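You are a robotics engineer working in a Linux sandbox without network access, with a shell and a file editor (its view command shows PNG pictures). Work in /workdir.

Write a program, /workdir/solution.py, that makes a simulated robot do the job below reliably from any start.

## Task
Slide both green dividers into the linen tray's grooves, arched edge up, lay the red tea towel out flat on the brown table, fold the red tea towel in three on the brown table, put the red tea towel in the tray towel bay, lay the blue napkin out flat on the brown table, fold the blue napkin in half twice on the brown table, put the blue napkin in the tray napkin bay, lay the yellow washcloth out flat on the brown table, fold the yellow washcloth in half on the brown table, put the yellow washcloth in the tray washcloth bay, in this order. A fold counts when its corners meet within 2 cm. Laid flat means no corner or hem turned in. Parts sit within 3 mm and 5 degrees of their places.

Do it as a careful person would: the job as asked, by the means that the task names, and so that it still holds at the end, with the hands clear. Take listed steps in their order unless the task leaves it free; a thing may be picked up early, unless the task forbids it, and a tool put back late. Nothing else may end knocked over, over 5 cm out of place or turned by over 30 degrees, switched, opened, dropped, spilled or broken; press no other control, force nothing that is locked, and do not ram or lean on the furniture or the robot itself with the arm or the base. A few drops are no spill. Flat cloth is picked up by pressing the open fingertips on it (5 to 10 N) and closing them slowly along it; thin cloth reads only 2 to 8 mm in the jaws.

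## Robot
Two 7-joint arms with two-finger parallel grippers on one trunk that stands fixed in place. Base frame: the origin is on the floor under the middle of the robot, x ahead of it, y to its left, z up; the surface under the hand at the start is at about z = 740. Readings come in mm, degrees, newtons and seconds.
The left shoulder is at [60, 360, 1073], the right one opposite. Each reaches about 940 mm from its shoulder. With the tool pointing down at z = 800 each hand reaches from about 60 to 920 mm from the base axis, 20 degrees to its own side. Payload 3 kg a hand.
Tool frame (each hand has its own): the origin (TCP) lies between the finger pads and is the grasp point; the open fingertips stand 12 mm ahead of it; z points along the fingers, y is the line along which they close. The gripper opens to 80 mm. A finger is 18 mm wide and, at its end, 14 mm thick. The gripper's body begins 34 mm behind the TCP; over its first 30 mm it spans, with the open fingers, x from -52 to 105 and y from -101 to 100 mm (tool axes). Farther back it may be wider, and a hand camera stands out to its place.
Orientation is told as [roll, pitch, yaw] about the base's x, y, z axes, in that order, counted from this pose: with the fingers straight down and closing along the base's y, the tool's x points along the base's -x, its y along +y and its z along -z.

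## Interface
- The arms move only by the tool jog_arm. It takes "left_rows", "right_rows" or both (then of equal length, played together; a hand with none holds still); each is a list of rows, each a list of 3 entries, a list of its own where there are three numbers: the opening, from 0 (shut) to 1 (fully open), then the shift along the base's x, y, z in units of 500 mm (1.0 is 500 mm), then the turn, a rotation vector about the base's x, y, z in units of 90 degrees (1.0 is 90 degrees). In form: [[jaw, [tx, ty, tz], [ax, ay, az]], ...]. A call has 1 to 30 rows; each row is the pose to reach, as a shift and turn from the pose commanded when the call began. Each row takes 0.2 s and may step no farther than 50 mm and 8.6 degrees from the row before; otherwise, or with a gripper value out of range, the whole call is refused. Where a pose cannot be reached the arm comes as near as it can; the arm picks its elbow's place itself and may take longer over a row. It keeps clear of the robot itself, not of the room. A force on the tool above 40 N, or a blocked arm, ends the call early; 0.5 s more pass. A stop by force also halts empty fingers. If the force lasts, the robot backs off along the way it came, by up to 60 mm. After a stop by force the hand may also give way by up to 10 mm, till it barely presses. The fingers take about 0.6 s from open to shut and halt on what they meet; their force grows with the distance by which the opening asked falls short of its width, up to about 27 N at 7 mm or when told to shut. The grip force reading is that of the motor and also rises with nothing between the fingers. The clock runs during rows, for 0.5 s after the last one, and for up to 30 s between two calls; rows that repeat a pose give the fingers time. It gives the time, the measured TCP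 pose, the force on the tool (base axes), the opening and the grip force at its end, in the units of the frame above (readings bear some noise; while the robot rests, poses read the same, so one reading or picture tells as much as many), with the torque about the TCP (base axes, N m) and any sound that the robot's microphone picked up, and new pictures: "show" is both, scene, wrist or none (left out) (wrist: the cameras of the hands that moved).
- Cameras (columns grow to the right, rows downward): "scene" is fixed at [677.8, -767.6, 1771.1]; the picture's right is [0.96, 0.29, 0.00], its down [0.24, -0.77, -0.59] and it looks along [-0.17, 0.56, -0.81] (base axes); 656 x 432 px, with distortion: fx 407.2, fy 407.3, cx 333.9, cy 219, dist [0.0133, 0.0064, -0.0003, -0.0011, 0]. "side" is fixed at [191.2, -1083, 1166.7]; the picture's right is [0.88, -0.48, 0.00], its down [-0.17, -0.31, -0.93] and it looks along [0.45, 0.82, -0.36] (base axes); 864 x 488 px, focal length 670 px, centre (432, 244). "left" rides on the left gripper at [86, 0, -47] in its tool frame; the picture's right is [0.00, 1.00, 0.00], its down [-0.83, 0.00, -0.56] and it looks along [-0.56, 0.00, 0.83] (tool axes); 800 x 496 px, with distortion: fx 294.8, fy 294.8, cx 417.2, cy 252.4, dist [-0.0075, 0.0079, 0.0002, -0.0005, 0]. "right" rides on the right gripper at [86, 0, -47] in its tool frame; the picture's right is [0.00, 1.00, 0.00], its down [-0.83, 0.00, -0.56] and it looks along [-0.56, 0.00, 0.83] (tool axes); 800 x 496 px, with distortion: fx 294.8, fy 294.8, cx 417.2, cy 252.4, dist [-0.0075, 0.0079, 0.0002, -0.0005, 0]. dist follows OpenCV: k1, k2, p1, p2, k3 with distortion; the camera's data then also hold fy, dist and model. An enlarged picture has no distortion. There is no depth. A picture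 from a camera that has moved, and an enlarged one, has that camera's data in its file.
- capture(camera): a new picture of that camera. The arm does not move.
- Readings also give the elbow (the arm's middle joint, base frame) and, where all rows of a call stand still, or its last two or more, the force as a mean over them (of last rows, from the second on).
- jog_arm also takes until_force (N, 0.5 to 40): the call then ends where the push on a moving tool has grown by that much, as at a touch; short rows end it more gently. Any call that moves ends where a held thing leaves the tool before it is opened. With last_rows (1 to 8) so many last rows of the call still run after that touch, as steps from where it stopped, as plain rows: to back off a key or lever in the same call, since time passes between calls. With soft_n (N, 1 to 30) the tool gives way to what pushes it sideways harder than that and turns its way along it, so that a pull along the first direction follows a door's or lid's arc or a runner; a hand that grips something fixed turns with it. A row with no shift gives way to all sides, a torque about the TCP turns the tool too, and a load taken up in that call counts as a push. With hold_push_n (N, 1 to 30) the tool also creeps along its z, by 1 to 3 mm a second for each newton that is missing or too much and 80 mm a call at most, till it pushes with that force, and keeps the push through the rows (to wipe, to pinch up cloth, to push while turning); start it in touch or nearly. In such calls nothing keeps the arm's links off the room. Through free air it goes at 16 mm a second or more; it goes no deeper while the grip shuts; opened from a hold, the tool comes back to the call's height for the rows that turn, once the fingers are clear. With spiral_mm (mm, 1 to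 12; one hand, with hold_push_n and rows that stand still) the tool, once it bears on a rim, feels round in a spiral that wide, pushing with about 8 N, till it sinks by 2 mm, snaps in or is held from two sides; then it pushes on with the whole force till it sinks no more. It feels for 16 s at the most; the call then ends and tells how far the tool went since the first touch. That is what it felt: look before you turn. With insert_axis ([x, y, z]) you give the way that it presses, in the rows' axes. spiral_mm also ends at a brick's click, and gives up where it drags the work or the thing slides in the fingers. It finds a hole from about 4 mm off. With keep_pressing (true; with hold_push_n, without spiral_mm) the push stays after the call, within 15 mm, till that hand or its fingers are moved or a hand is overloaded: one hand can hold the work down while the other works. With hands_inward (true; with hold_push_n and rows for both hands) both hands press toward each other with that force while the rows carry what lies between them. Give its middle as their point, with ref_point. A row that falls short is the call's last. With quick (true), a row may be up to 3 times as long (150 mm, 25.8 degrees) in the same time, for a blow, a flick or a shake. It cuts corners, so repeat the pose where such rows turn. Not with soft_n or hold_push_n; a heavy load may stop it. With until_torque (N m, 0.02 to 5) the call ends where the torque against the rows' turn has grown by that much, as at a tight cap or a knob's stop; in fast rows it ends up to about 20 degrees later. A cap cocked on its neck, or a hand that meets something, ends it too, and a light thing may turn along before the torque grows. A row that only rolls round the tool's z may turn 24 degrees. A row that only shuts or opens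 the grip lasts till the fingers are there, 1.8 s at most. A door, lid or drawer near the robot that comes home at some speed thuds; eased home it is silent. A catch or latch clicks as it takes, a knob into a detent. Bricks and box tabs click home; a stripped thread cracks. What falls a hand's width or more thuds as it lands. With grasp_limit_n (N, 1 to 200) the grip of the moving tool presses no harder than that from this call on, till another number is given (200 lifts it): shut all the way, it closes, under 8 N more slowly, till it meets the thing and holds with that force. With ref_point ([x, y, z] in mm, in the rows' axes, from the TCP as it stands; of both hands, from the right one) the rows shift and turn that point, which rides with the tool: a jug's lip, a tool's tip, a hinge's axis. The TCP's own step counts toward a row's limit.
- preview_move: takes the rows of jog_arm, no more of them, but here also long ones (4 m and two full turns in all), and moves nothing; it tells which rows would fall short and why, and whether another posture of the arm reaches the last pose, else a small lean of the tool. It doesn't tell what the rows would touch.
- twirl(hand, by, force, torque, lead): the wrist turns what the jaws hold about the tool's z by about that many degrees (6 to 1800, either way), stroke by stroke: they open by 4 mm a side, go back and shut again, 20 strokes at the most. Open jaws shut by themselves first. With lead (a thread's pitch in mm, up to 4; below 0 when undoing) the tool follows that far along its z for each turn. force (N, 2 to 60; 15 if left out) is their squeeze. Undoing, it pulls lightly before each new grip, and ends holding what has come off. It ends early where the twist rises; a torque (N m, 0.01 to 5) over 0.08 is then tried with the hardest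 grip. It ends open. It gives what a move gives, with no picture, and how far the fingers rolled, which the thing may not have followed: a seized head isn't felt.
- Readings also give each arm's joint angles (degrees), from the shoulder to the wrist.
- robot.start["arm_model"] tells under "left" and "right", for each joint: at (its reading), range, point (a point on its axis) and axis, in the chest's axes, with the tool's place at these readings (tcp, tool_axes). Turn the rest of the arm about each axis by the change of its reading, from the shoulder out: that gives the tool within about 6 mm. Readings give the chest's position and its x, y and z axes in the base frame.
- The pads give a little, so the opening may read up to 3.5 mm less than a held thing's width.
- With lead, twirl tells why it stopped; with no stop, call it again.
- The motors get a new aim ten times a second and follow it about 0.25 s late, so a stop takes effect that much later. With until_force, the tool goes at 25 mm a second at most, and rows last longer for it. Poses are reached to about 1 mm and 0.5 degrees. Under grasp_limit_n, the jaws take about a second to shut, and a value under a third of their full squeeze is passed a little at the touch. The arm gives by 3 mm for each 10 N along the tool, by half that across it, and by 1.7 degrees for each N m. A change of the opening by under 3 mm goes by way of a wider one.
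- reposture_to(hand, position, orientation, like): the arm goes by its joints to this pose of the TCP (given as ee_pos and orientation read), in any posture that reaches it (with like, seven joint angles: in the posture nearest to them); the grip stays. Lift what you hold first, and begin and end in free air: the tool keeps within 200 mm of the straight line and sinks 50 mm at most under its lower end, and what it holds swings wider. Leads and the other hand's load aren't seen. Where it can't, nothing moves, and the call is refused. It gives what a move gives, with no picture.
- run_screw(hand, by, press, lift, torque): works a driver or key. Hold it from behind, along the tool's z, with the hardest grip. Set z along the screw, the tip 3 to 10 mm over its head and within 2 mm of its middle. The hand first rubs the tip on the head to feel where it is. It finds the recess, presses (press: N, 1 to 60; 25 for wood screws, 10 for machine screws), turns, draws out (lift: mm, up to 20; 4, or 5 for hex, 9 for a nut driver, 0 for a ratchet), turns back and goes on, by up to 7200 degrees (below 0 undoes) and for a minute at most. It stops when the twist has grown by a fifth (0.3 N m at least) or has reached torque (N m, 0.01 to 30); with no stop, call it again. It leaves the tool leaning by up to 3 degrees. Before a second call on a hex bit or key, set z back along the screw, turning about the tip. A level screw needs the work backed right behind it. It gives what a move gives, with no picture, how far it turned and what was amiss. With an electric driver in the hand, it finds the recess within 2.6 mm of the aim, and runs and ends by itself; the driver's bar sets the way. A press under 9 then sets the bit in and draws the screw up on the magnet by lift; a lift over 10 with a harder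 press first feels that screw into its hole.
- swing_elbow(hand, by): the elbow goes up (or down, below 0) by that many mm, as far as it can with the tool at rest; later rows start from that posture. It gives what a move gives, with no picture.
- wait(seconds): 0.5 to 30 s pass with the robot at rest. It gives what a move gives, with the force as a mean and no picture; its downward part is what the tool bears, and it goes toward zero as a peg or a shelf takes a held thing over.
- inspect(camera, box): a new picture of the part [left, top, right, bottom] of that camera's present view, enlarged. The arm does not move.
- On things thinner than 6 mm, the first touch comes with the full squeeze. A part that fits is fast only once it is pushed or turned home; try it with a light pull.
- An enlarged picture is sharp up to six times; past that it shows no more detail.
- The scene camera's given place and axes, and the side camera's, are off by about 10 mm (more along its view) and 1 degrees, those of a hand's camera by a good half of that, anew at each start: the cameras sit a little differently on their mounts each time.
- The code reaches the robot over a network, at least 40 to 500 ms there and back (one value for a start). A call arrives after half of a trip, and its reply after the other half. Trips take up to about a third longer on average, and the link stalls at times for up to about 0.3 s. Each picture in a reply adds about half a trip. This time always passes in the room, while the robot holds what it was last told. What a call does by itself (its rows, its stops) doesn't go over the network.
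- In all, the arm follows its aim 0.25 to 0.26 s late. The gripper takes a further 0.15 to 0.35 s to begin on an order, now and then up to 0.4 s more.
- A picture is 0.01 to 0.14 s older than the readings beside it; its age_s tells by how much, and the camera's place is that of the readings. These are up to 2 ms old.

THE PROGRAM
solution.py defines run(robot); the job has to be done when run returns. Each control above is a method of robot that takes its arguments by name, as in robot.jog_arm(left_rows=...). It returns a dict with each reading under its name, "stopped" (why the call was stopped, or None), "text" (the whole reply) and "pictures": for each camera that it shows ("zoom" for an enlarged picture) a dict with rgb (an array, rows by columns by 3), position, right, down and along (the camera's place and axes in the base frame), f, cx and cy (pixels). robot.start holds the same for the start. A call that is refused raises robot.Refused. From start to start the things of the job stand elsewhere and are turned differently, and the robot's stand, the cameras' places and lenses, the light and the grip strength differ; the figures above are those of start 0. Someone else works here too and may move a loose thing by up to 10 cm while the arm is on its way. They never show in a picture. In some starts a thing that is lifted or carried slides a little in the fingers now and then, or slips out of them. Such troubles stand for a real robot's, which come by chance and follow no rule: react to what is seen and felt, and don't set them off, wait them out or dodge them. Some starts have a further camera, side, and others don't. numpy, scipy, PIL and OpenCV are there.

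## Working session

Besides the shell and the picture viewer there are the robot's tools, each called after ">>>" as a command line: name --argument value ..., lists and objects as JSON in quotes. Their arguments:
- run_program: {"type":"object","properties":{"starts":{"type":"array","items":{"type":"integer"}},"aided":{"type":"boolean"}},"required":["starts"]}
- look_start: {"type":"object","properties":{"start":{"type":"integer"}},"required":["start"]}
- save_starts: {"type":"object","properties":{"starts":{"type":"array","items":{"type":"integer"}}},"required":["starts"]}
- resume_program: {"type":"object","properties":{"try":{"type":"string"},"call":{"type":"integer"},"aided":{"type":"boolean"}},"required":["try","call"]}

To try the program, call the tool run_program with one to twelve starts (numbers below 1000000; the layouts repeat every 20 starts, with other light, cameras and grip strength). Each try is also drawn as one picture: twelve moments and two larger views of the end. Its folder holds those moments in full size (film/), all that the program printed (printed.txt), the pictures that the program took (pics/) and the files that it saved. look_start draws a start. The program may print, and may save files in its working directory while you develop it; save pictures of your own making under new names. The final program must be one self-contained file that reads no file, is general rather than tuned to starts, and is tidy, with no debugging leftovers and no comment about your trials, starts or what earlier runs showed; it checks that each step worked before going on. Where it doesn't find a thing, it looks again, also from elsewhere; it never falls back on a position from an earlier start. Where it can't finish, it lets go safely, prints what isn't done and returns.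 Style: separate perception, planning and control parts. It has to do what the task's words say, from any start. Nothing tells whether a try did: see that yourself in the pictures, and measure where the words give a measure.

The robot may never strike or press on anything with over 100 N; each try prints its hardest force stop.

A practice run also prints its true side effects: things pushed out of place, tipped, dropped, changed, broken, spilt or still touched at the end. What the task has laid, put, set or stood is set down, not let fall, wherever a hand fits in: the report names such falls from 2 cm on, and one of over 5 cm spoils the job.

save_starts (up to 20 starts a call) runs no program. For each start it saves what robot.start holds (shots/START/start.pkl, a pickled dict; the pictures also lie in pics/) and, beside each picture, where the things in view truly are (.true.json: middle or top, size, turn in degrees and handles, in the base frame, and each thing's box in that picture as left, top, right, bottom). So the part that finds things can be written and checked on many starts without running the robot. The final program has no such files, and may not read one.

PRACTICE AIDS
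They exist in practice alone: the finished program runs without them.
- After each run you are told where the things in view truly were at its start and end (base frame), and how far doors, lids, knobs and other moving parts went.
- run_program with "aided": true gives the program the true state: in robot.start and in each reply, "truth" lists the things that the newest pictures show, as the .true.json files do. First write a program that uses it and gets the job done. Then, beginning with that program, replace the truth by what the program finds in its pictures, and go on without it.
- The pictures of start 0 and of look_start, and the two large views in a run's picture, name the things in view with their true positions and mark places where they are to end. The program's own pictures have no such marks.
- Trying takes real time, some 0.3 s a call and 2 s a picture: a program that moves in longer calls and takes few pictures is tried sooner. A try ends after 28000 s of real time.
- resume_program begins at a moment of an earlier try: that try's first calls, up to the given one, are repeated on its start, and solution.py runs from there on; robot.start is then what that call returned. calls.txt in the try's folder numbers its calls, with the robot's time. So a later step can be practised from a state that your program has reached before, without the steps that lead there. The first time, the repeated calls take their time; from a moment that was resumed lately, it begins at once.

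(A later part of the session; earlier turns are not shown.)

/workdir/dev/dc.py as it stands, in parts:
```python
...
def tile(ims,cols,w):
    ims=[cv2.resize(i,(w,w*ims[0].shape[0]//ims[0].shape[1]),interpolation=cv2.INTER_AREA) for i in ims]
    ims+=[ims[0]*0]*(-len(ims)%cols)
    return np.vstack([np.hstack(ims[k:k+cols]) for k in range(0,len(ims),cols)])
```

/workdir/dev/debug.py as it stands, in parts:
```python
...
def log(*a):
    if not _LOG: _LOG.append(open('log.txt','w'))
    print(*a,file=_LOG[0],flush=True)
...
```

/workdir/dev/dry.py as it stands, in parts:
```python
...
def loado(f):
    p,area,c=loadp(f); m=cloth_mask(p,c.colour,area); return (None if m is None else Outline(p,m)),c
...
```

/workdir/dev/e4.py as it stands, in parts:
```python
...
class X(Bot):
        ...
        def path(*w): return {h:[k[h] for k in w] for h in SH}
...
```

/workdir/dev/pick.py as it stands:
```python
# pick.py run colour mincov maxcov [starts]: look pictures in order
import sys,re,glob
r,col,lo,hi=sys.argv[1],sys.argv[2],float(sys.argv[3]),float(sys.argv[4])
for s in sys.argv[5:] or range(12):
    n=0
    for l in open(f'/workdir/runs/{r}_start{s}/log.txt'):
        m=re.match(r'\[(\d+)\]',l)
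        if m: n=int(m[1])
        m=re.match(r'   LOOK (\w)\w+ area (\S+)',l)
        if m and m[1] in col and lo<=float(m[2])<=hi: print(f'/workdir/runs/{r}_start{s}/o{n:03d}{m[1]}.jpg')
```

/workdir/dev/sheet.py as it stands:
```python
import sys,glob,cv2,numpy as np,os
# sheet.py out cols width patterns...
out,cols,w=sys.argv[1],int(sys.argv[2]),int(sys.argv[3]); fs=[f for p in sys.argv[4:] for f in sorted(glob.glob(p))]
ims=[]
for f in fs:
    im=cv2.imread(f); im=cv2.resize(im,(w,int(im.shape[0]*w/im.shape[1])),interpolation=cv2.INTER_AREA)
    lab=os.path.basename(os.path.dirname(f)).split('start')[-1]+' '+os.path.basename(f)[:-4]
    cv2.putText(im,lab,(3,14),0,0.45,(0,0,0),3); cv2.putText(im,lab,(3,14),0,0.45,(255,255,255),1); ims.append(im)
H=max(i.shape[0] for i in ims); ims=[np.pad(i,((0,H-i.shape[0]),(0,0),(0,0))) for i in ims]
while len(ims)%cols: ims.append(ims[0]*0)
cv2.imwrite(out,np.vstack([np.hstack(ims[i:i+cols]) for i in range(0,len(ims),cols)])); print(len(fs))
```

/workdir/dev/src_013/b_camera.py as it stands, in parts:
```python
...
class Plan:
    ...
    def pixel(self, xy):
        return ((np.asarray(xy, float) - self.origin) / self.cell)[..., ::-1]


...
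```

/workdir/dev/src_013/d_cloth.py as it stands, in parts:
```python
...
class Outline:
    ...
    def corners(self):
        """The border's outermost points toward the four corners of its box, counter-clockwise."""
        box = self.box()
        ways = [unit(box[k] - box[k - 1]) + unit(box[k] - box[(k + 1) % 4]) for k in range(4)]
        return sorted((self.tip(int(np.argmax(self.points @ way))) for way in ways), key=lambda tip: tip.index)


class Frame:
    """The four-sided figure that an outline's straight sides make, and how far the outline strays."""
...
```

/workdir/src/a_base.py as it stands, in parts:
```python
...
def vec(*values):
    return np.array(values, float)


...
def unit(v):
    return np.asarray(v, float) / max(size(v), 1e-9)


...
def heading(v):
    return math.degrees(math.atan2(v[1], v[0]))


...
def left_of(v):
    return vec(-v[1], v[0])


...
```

View /workdir/v/a.png

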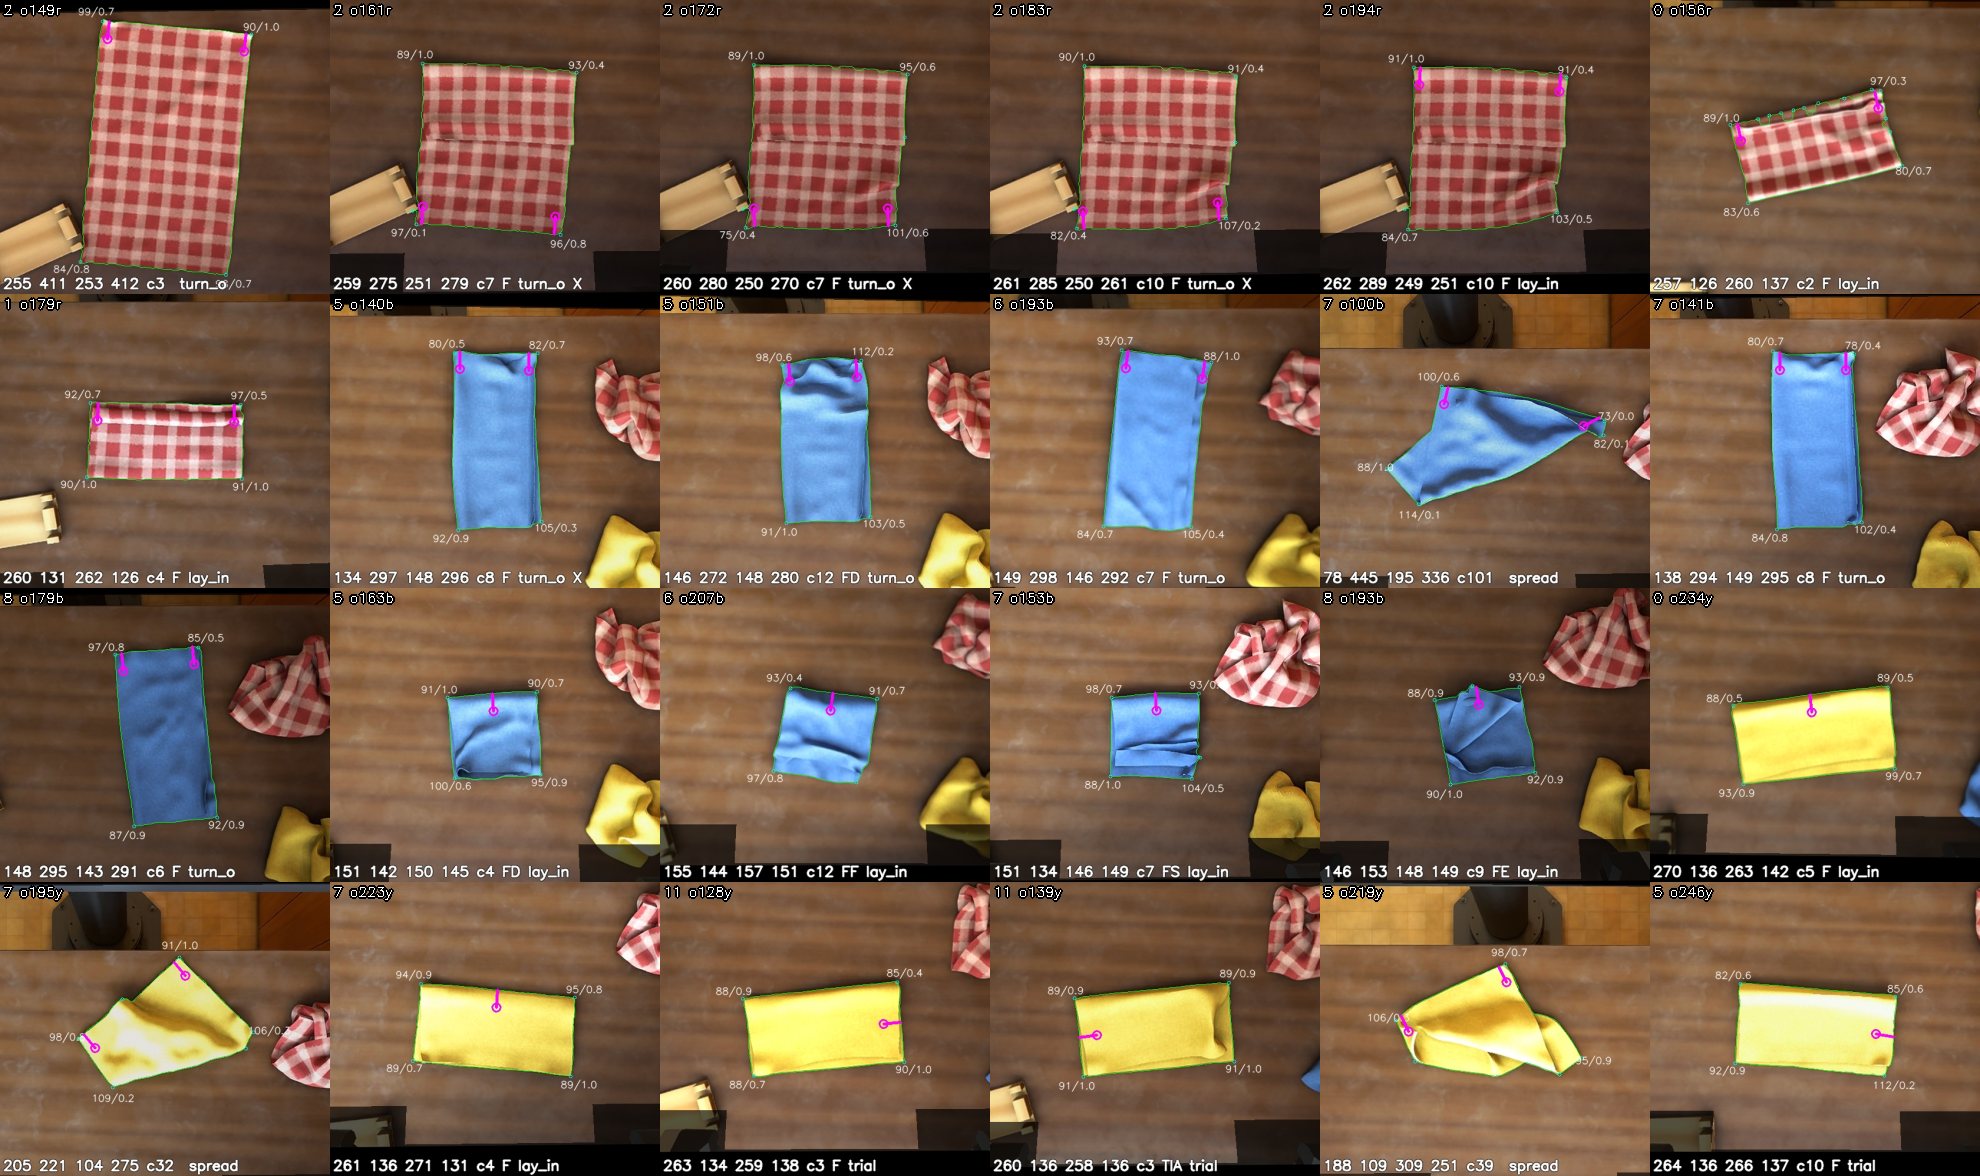

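```bash
cd /workdir; cat > dev/crop.py <<'E'
# crop.py out cols half scale pkl...: enlarged plan pictures round the cloth
import sys,os
A=sys.argv[1:]; cwd=os.getcwd()
exec(open('/workdir/dev/dry.py').read()); os.chdir(cwd)
ims=[]; h=int(A[2]); k=float(A[3])
for f in A[4:]:
    f=f if f.endswith('pkl') else os.path.dirname(f)+'/p'+os.path.basename(f)[1:4]+'.pkl'
    o,c=loado(f); q=np.round(o.plan.pixel(o.centre)).astype(int)+300
    im=np.pad(o.plan.rgb[:,:,::-1],((300,300),(300,300),(0,0)))[q[1]-h:q[1]+h,q[0]-h:q[0]+h]
    im=cv2.resize(im,None,fx=k,fy=k,interpolation=cv2.INTER_CUBIC); cv2.putText(im,f.split('start')[-1][:-4],(3,14),0,0.5,(255,255,255),1); ims.append(im)
cv2.imwrite(A[0],tile(ims,int(A[1]),ims[0].shape[1]))
E
python3 dev/crop.py v/a.png 4 150 1.6 runs/015_start0/o156r.jpg runs/015_start1/o179r.jpg $(python3 dev/pick.py 015 r 0.32 0.335 3 | head -1) $(python3 dev/pick.py 015 r 0.32 0.335 4 | head -1) runs/015_start6/o207b.jpg runs/015_start5/o163b.jpg $(python3 dev/pick.py 015 b 0.24 0.26 10 | head -1) $(python3 dev/pick.py 015 b 0.24 0.26 9 | head -1) runs/015_start6/o193b.jpg runs/015_start7/o141b.jpg runs/015_start0/o234y.jpg runs/015_start7/o223y.jpg; for s in 5 6 7 8 9 10 11; do grep -h "NOTE t " runs/015_start$s/log.txt | cut -c9-20 | tr '\n' ' '; echo; done; python3 dev/sheet.py v/b.png 4 480 'runs/015_start10/f*turn*.jpg' 'runs/015_start6/f*turn*.jpg' 'runs/015_start3/f*turn*.jpg'
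```

```text
[2.3, 2.1] [ [2.0, 2.1] [ [3.8, 3.2] [ 
[1.5, 2.1] [ [2.2, 1.6] [ 
[2.3, 2.1] [ [1.6, 3.0] [ [4.4, 5.1] [ 
[2.2, 2.0] [ [2.1, 1.7] [ 
[2.3, 2.1] [ [2.0, 2.3] [ 
[2.4, 2.0] [ [3.1, 3.2] [ 
[2.9, 2.8] [ [1.9, 2.1] [ [2.3, 1.9] [ 
12
```

View /workdir/v/a.png

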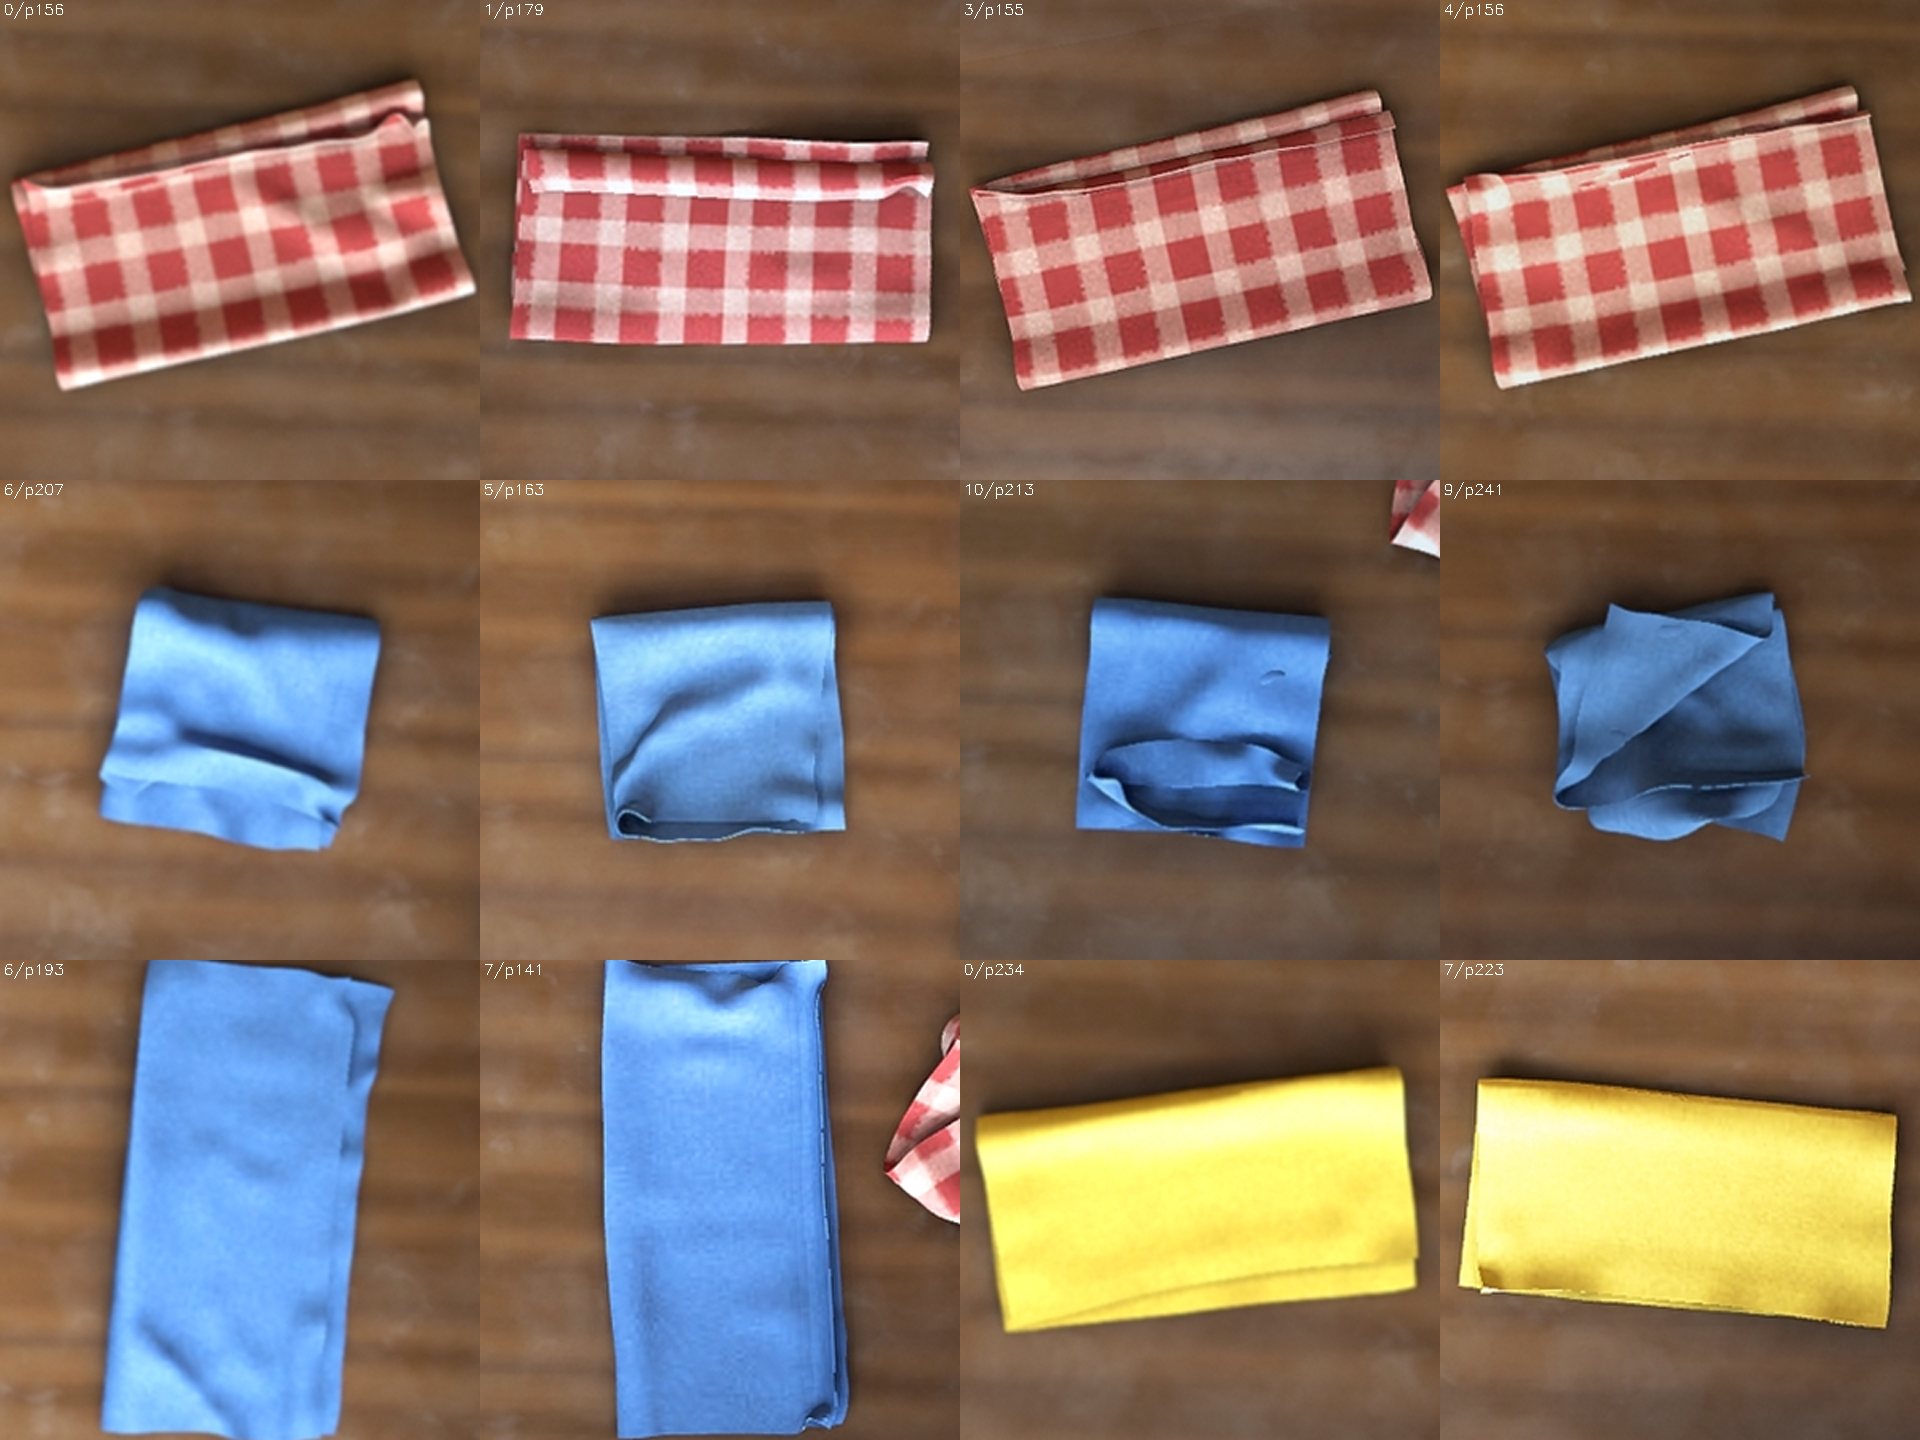

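View /workdir/v/b.png

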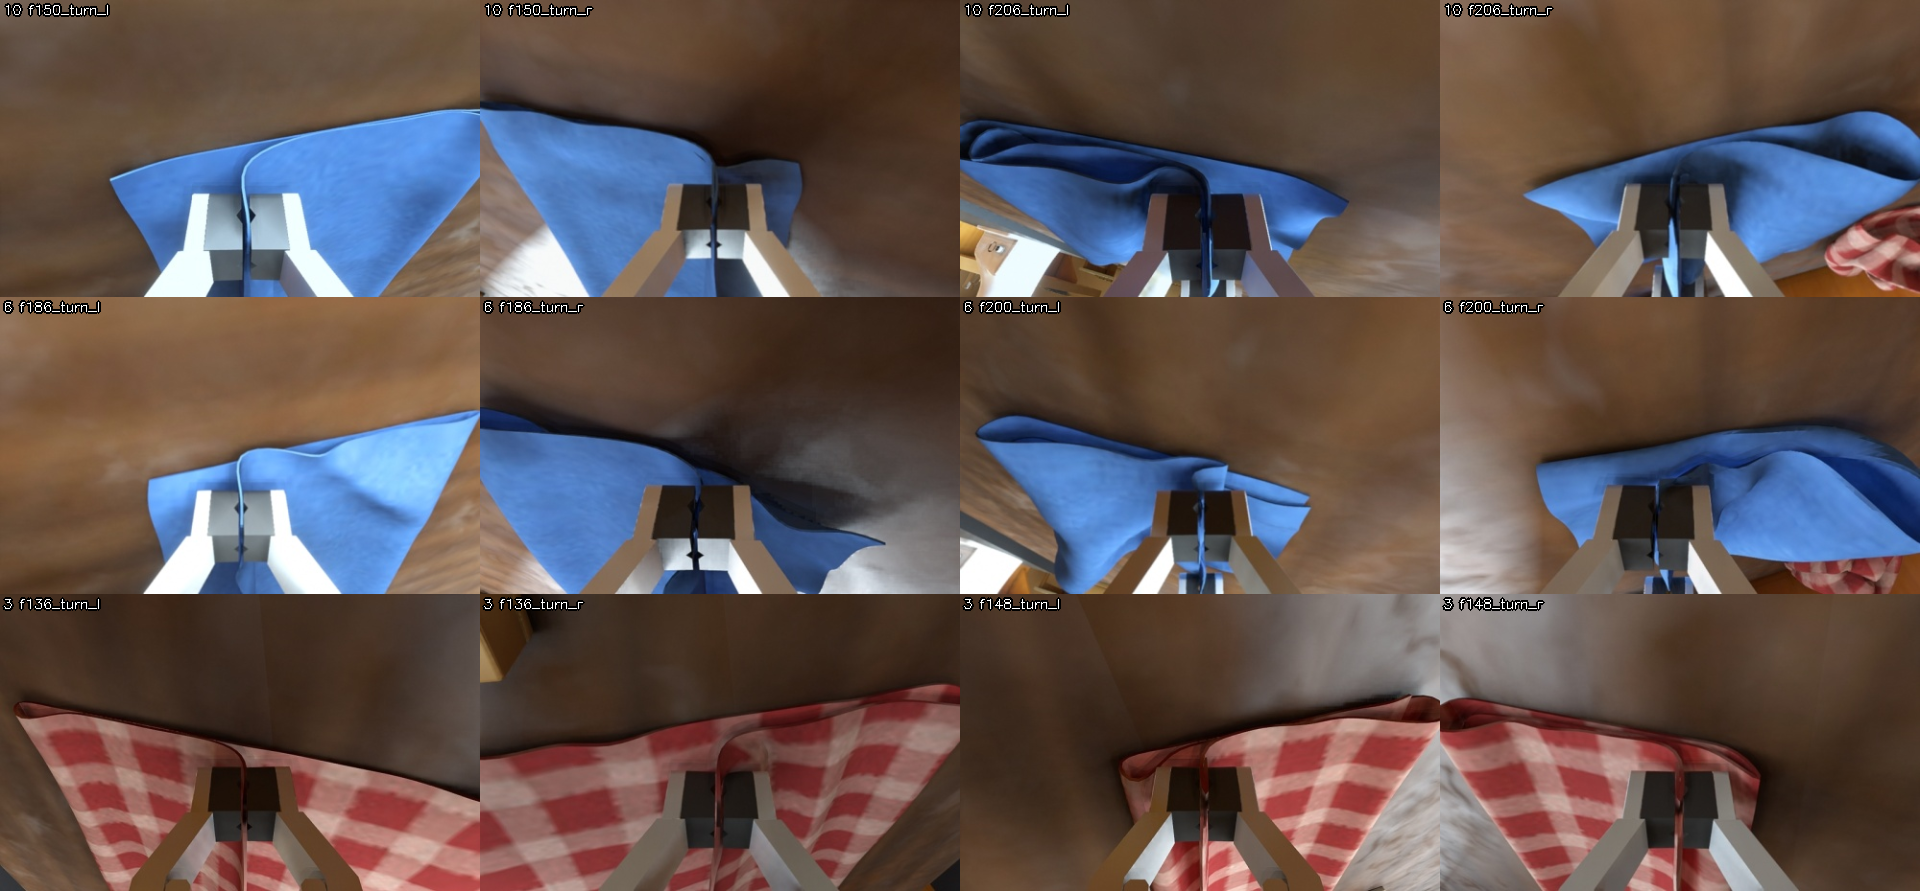

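```bash
cd /workdir; cat > dev/w.py <<'E'
import sys; RUN=sys.argv[1]; ST=sys.argv[2:] or range(12)
exec(open('/workdir/dev/dry.py').read())
import re
for s in ST:
    d=f'/workdir/runs/{RUN}_start{s}'; n=0; prev=None; want=False
    for l in open(d+'/log.txt'):
        m=re.match(r'\[(\d+)\]',l)
        if m: n=int(m[1])
        if 'carry<turn_over' in l: end=[vec(*eval(x)) for x in re.findall(r' [lr]:(\[[^\]]*\])',l)]
        if 'pinch<turn_over' in l and 'hold inse' in l: beg=[vec(*eval(x)) for x in re.findall(r' [lr]:(\[[^\]]*\])',l)]
        if l.startswith('NOTE t '): want=l.strip()[7:19]
        if l.startswith('   LOOK'):
            if want:
                way=unit((np.mean(beg,0)-np.mean(end,0))[:2]); (o,c),(o2,_)=loado(f'{d}/p{prev:03d}.pkl'),loado(f'{d}/p{n:03d}.pkl')
                F,G=Frame(o,way),Frame(o2,way); on=unit(F.corners[[0,3]].mean(0)-F.corners[1:3].mean(0)); B=np.array([on,left_of(on)])
                print(s,c.colour[0],want,'ang %4.0f'%((heading(on)+45)%90-45),'len',F.sides[1::2].round(),'->',G.sides[1::2].round(),'static corners moved',*((G.corners-F.corners)[[0,3]]@B.T).round(),'wid',F.sides[::2].round(),G.sides[::2].round())
            want=False; prev=n
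E
python3 dev/w.py 015
```

```text
0 r  [2.1, 1.9]  ang    0 len [413. 417.] -> [277. 278.] static corners moved [-1. -2.] [0. 0.] wid [257. 254.] [255. 261.]
0 r  [2.4, 2.4]  ang    1 len [278. 277.] -> [126. 137.] static corners moved [-9. -5.] [56.  7.] wid [261. 255.] [257. 260.]
0 y  [3.2, 2.4]  ang    8 len [270. 269.] -> [142. 136.] static corners moved [61.  1.] [40.  1.] wid [264. 256.] [263. 270.]
1 r  [3.2, 2.3]  ang    0 len [397. 397.] -> [250. 267.] static corners moved [-0. -1.] [-1. -2.] wid [252. 255.] [253. 258.]
1 r  [4.5, 2.9]  ang   -2 len [267. 250.] -> [131. 126.] static corners moved [-3. -1.] [10. -3.] wid [258. 253.] [259. 262.]
2 r  [1.6, 1.7]  ang   -5 len [412. 411.] -> [279. 275.] static corners moved [-2. -1.] [0. 1.] wid [253. 255.] [251. 259.]
3 r  [2.1, 2.3]  ang    2 len [416. 412.] -> [279. 274.] static corners moved [-5. -4.] [-5. -6.] wid [253. 253.] [255. 258.]
3 r  [2.6, 2.5]  ang    0 len [274. 279.] -> [133. 132.] static corners moved [ 3. -1.] [53.  1.] wid [258. 255.] [263. 260.]
4 r  [1.8, 1.9]  ang    1 len [412. 415.] -> [279. 274.] static corners moved [-1. -1.] [-0. -2.] wid [254. 253.] [254. 260.]
4 r  [2.3, 1.9]  ang    0 len [274. 279.] -> [131. 131.] static corners moved [ 1. -0.] [51.  0.] wid [260. 254.] [265. 260.]
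5 b  [2.3, 2.1]  ang   -0 len [296. 289.] -> [134. 148.] static corners moved [-5.  8.] [ 2. -2.] wid [285. 285.] [296. 297.]
5 b  [2.0, 2.1]  ang    1 len [280. 272.] -> [145. 142.] static corners moved [5. 6.] [12.  4.] wid [148. 146.] [150. 151.]
5 y  [3.8, 3.2]  ang    0 len [271. 269.] -> [137. 136.] static corners moved [60.  1.] [36. -4.] wid [259. 259.] [266. 264.]
6 b  [1.5, 2.1]  ang    0 len [283. 290.] -> [149. 146.] static corners moved [21. -1.] [-2. -6.] wid [285. 282.] [292. 298.]
6 b  [2.2, 1.6]  ang   -6 len [292. 298.] -> [151. 144.] static corners moved [19.  1.] [ 5. -9.] wid [146. 149.] [157. 155.]
7 b  [2.3, 2.1]  ang    1 len [295. 288.] -> [138. 149.] static corners moved [-7.  7.] [ 5. -2.] wid [285. 285.] [295. 294.]
7 b  [1.6, 3.0]  ang    3 len [295. 294.] -> [149. 134.] static corners moved [  4. -10.] [-7. -6.] wid [149. 138.] [146. 151.]
7 y  [4.4, 5.1]  ang   -1 len [264. 270.] -> [131. 136.] static corners moved [62.  1.] [ 45. -11.] wid [259. 253.] [271. 261.]
8 b  [2.2, 2.0]  ang    2 len [295. 283.] -> [148. 143.] static corners moved [-6.  7.] [10.  5.] wid [289. 284.] [291. 295.]
8 b  [2.1, 1.7]  ang    6 len [291. 295.] -> [149. 153.] static corners moved [8. 9.] [13.  3.] wid [143. 148.] [148. 146.]
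9 b  [2.3, 2.1]  ang   -6 len [288. 290.] -> [141. 147.] static corners moved [-4.  3.] [12. -1.] wid [291. 287.] [296. 297.]
9 b  [2.0, 2.3]  ang    5 len [266. 248.] -> [151. 128.] static corners moved [25. -4.] [21. -6.] wid [150. 137.] [153. 149.]
10 b  [2.4, 2.0]  ang   -1 len [293. 290.] -> [147. 145.] static corners moved [-1.  4.] [ 9. -1.] wid [295. 292.] [300. 295.]
10 b  [3.1, 3.2]  ang    4 len [299. 257.] -> [143. 143.] static corners moved [ 1. -2.] [13. -2.] wid [145. 144.] [142. 151.]
11 y  [2.9, 2.8]  ang    0 len [268. 268.] -> [138. 134.] static corners moved [45.  2.] [69.  5.] wid [261. 252.] [259. 263.]
11 b  [1.9, 2.1]  ang    3 len [294. 287.] -> [145. 146.] static corners moved [4. 0.] [5. 2.] wid [288. 291.] [286. 301.]
11 b  [2.3, 1.9]  ang   -0 len [251. 292.] -> [142. 157.] static corners moved [57.  4.] [25. -7.] wid [139. 130.] [150. 146.]
```

```bash
cd /workdir && ls && wc -l src/*.py dev/*.py && cat src/a_base.py
```

```text
__pycache__
dev
pics
runs
shots
solution.py
src
start0
v
   109 src/a_base.py
   141 src/b_camera.py
   211 src/c_rigid.py
   126 src/d_cloth.py
   170 src/e_plan.py
   278 src/f_cloth_plan.py
   155 src/g_arms.py
    73 src/h_scene.py
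   187 src/i_dividers.py
   250 src/j_cloth.py
    85 src/k_linen.py
     7 src/z_job.py
    48 dev/cal2.py
    73 dev/cal_test.py
    19 dev/col.py
    11 dev/crop.py
    39 dev/dbg2.py
    17 dev/dc.py
    44 dev/debug.py
    43 dev/dry.py
     9 dev/dv.py
    15 dev/e1.py
    25 dev/e2.py
    20 dev/e3.py
   116 dev/e4.py
    18 dev/e5.py
    60 dev/e6.py
     4 dev/ed.py
    18 dev/ev.py
    12 dev/folds.py
     1 dev/keys.py
    61 dev/lib0.py
    94 dev/lib1.py
    11 dev/mont.py
   118 dev/per1.py
    10 dev/pick.py
    11 dev/sheet.py
    11 dev/summ.py
    23 dev/t.py
    17 dev/w.py
    11 dev/x1.py
    32 dev/x2.py
    41 dev/x3.py
    24 dev/x4.py
    64 dev/x5.py
    67 dev/x6.py
  2979 total
"""Fits the linen tray's two dividers, then spreads, folds and stows three cloths.

Lengths are in mm, angles in degrees, places in the robot's base frame. The parts:
geometry, perception (pictures to poses and outlines), planning (poses and outlines to
grasps and paths), control (the arms) and the job that ties them together.
"""
import itertools
import math
from collections import namedtuple

import cv2
import numpy as np
from scipy import ndimage
from scipy.optimize import least_squares
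from scipy.spatial.transform import Rotation

# The robot.
HANDS = ("left", "right")
SHOULDER = {"left": (60.0, 360.0, 1073.0), "right": (60.0, -360.0, 1073.0)}
ARM_LENGTH, ARM_FOLDED = 719.0, 235.0  # shoulder to wrist, at the most and at the least
WRIST_BACK, WRIST_ASIDE = 207.0, 88.0  # the wrist, from the TCP
FINGERTIP = 12.3                       # ahead of the TCP
FULL_OPENING = 80.0
CAMERA_AT = np.array([86.0, 0.0, -47.0])
CAMERA_ALONG = np.array([-0.559, 0.0, 0.829])
NOMINAL_TABLE = 740.0

# The tray and its dividers.
TRAY_LENGTH, TRAY_WIDTH = 580.0, 313.0
TRAY_RIM, TRAY_FLOOR = 45.0, 8.0       # above the table
GROOVE_AT, RIB_OUTSIDE = 98.0, 12.4    # from the tray's middle, from the groove's middle
BAY_PITCH = 191.5
DIVIDER_THICK, DIVIDER_LENGTH, DIVIDER_HEIGHT = 10.0, 292.0, 52.0
ARCH_RUN, ARCH_RISE = 36.0, 15.0
REST_LENGTH, REST_WIDTH = 180.0, 80.0

# The cloths, in the order of their bays. A fold turns over the hem that lies farthest along a
# way, by a share of the cloth's extent, and leaves the cloth so long along x and y. A pinched
# hem comes to lie so far beyond the fingers.
Fold = namedtuple("Fold", "way share lifts layers extent")
Cloth = namedtuple("Cloth", "name colour length width thick overhang folds")
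TOWEL = Cloth("red tea towel", "red", 420.0, 252.0, 1.3, 30,
              (Fold((-1, 0), 0.66, 1, 2, (277, 252)), Fold((1, 0), 1, 1, 3, (140, 252))))
NAPKIN = Cloth("blue napkin", "blue", 290.0, 290.0, 0.9, 30,
               (Fold((0, -1), 1, 1, 2, (290, 145)), Fold((-1, 0), 1, 2, 4, (145, 145))))
WASHCLOTH = Cloth("yellow washcloth", "yellow", 260.0, 260.0, 3.1, 14,
                  (Fold((-1, 0), 1, 1, 2, (128, 260)),))
CLOTHS = (TOWEL, NAPKIN, WASHCLOTH)


class Unfinished(Exception):
    """A step could not be brought to its end."""


# ======================================================================================
# Geometry
# ======================================================================================

UP = np.array([0.0, 0.0, 1.0])
Pose = namedtuple("Pose", "at axes")


def vec(*values):
    return np.array(values, float)


def size(v):
    return float(np.linalg.norm(v))


def unit(v):
    return np.asarray(v, float) / max(size(v), 1e-9)


def lifted(xy, z):
    """The point or points with these x and y at height z."""
    xy = np.asarray(xy, float)[..., :2]
    return np.concatenate([xy, np.full(xy.shape[:-1] + (1,), float(z))], axis=-1)


def heading(v):
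    return math.degrees(math.atan2(v[1], v[0]))


def toward(angle):
    return vec(math.cos(math.radians(angle)), math.sin(math.radians(angle)))


def left_of(v):
    return vec(-v[1], v[0])


def cross2(a, b):
    return a[..., 0] * b[..., 1] - a[..., 1] * b[..., 0]


def turn(axis, angle):
    return Rotation.from_rotvec(unit(axis) * math.radians(angle)).as_matrix()


def angle_of(rotation):
    return math.degrees(Rotation.from_matrix(rotation).magnitude())


def tool(yaw=0.0, pitch=0.0, roll=0.0):
    """The tool's axes for an orientation as the robot tells it."""
    return (Rotation.from_euler("xyz", [roll, pitch, yaw], degrees=True).as_matrix()
            @ np.diag([-1.0, 1.0, -1.0]))
```

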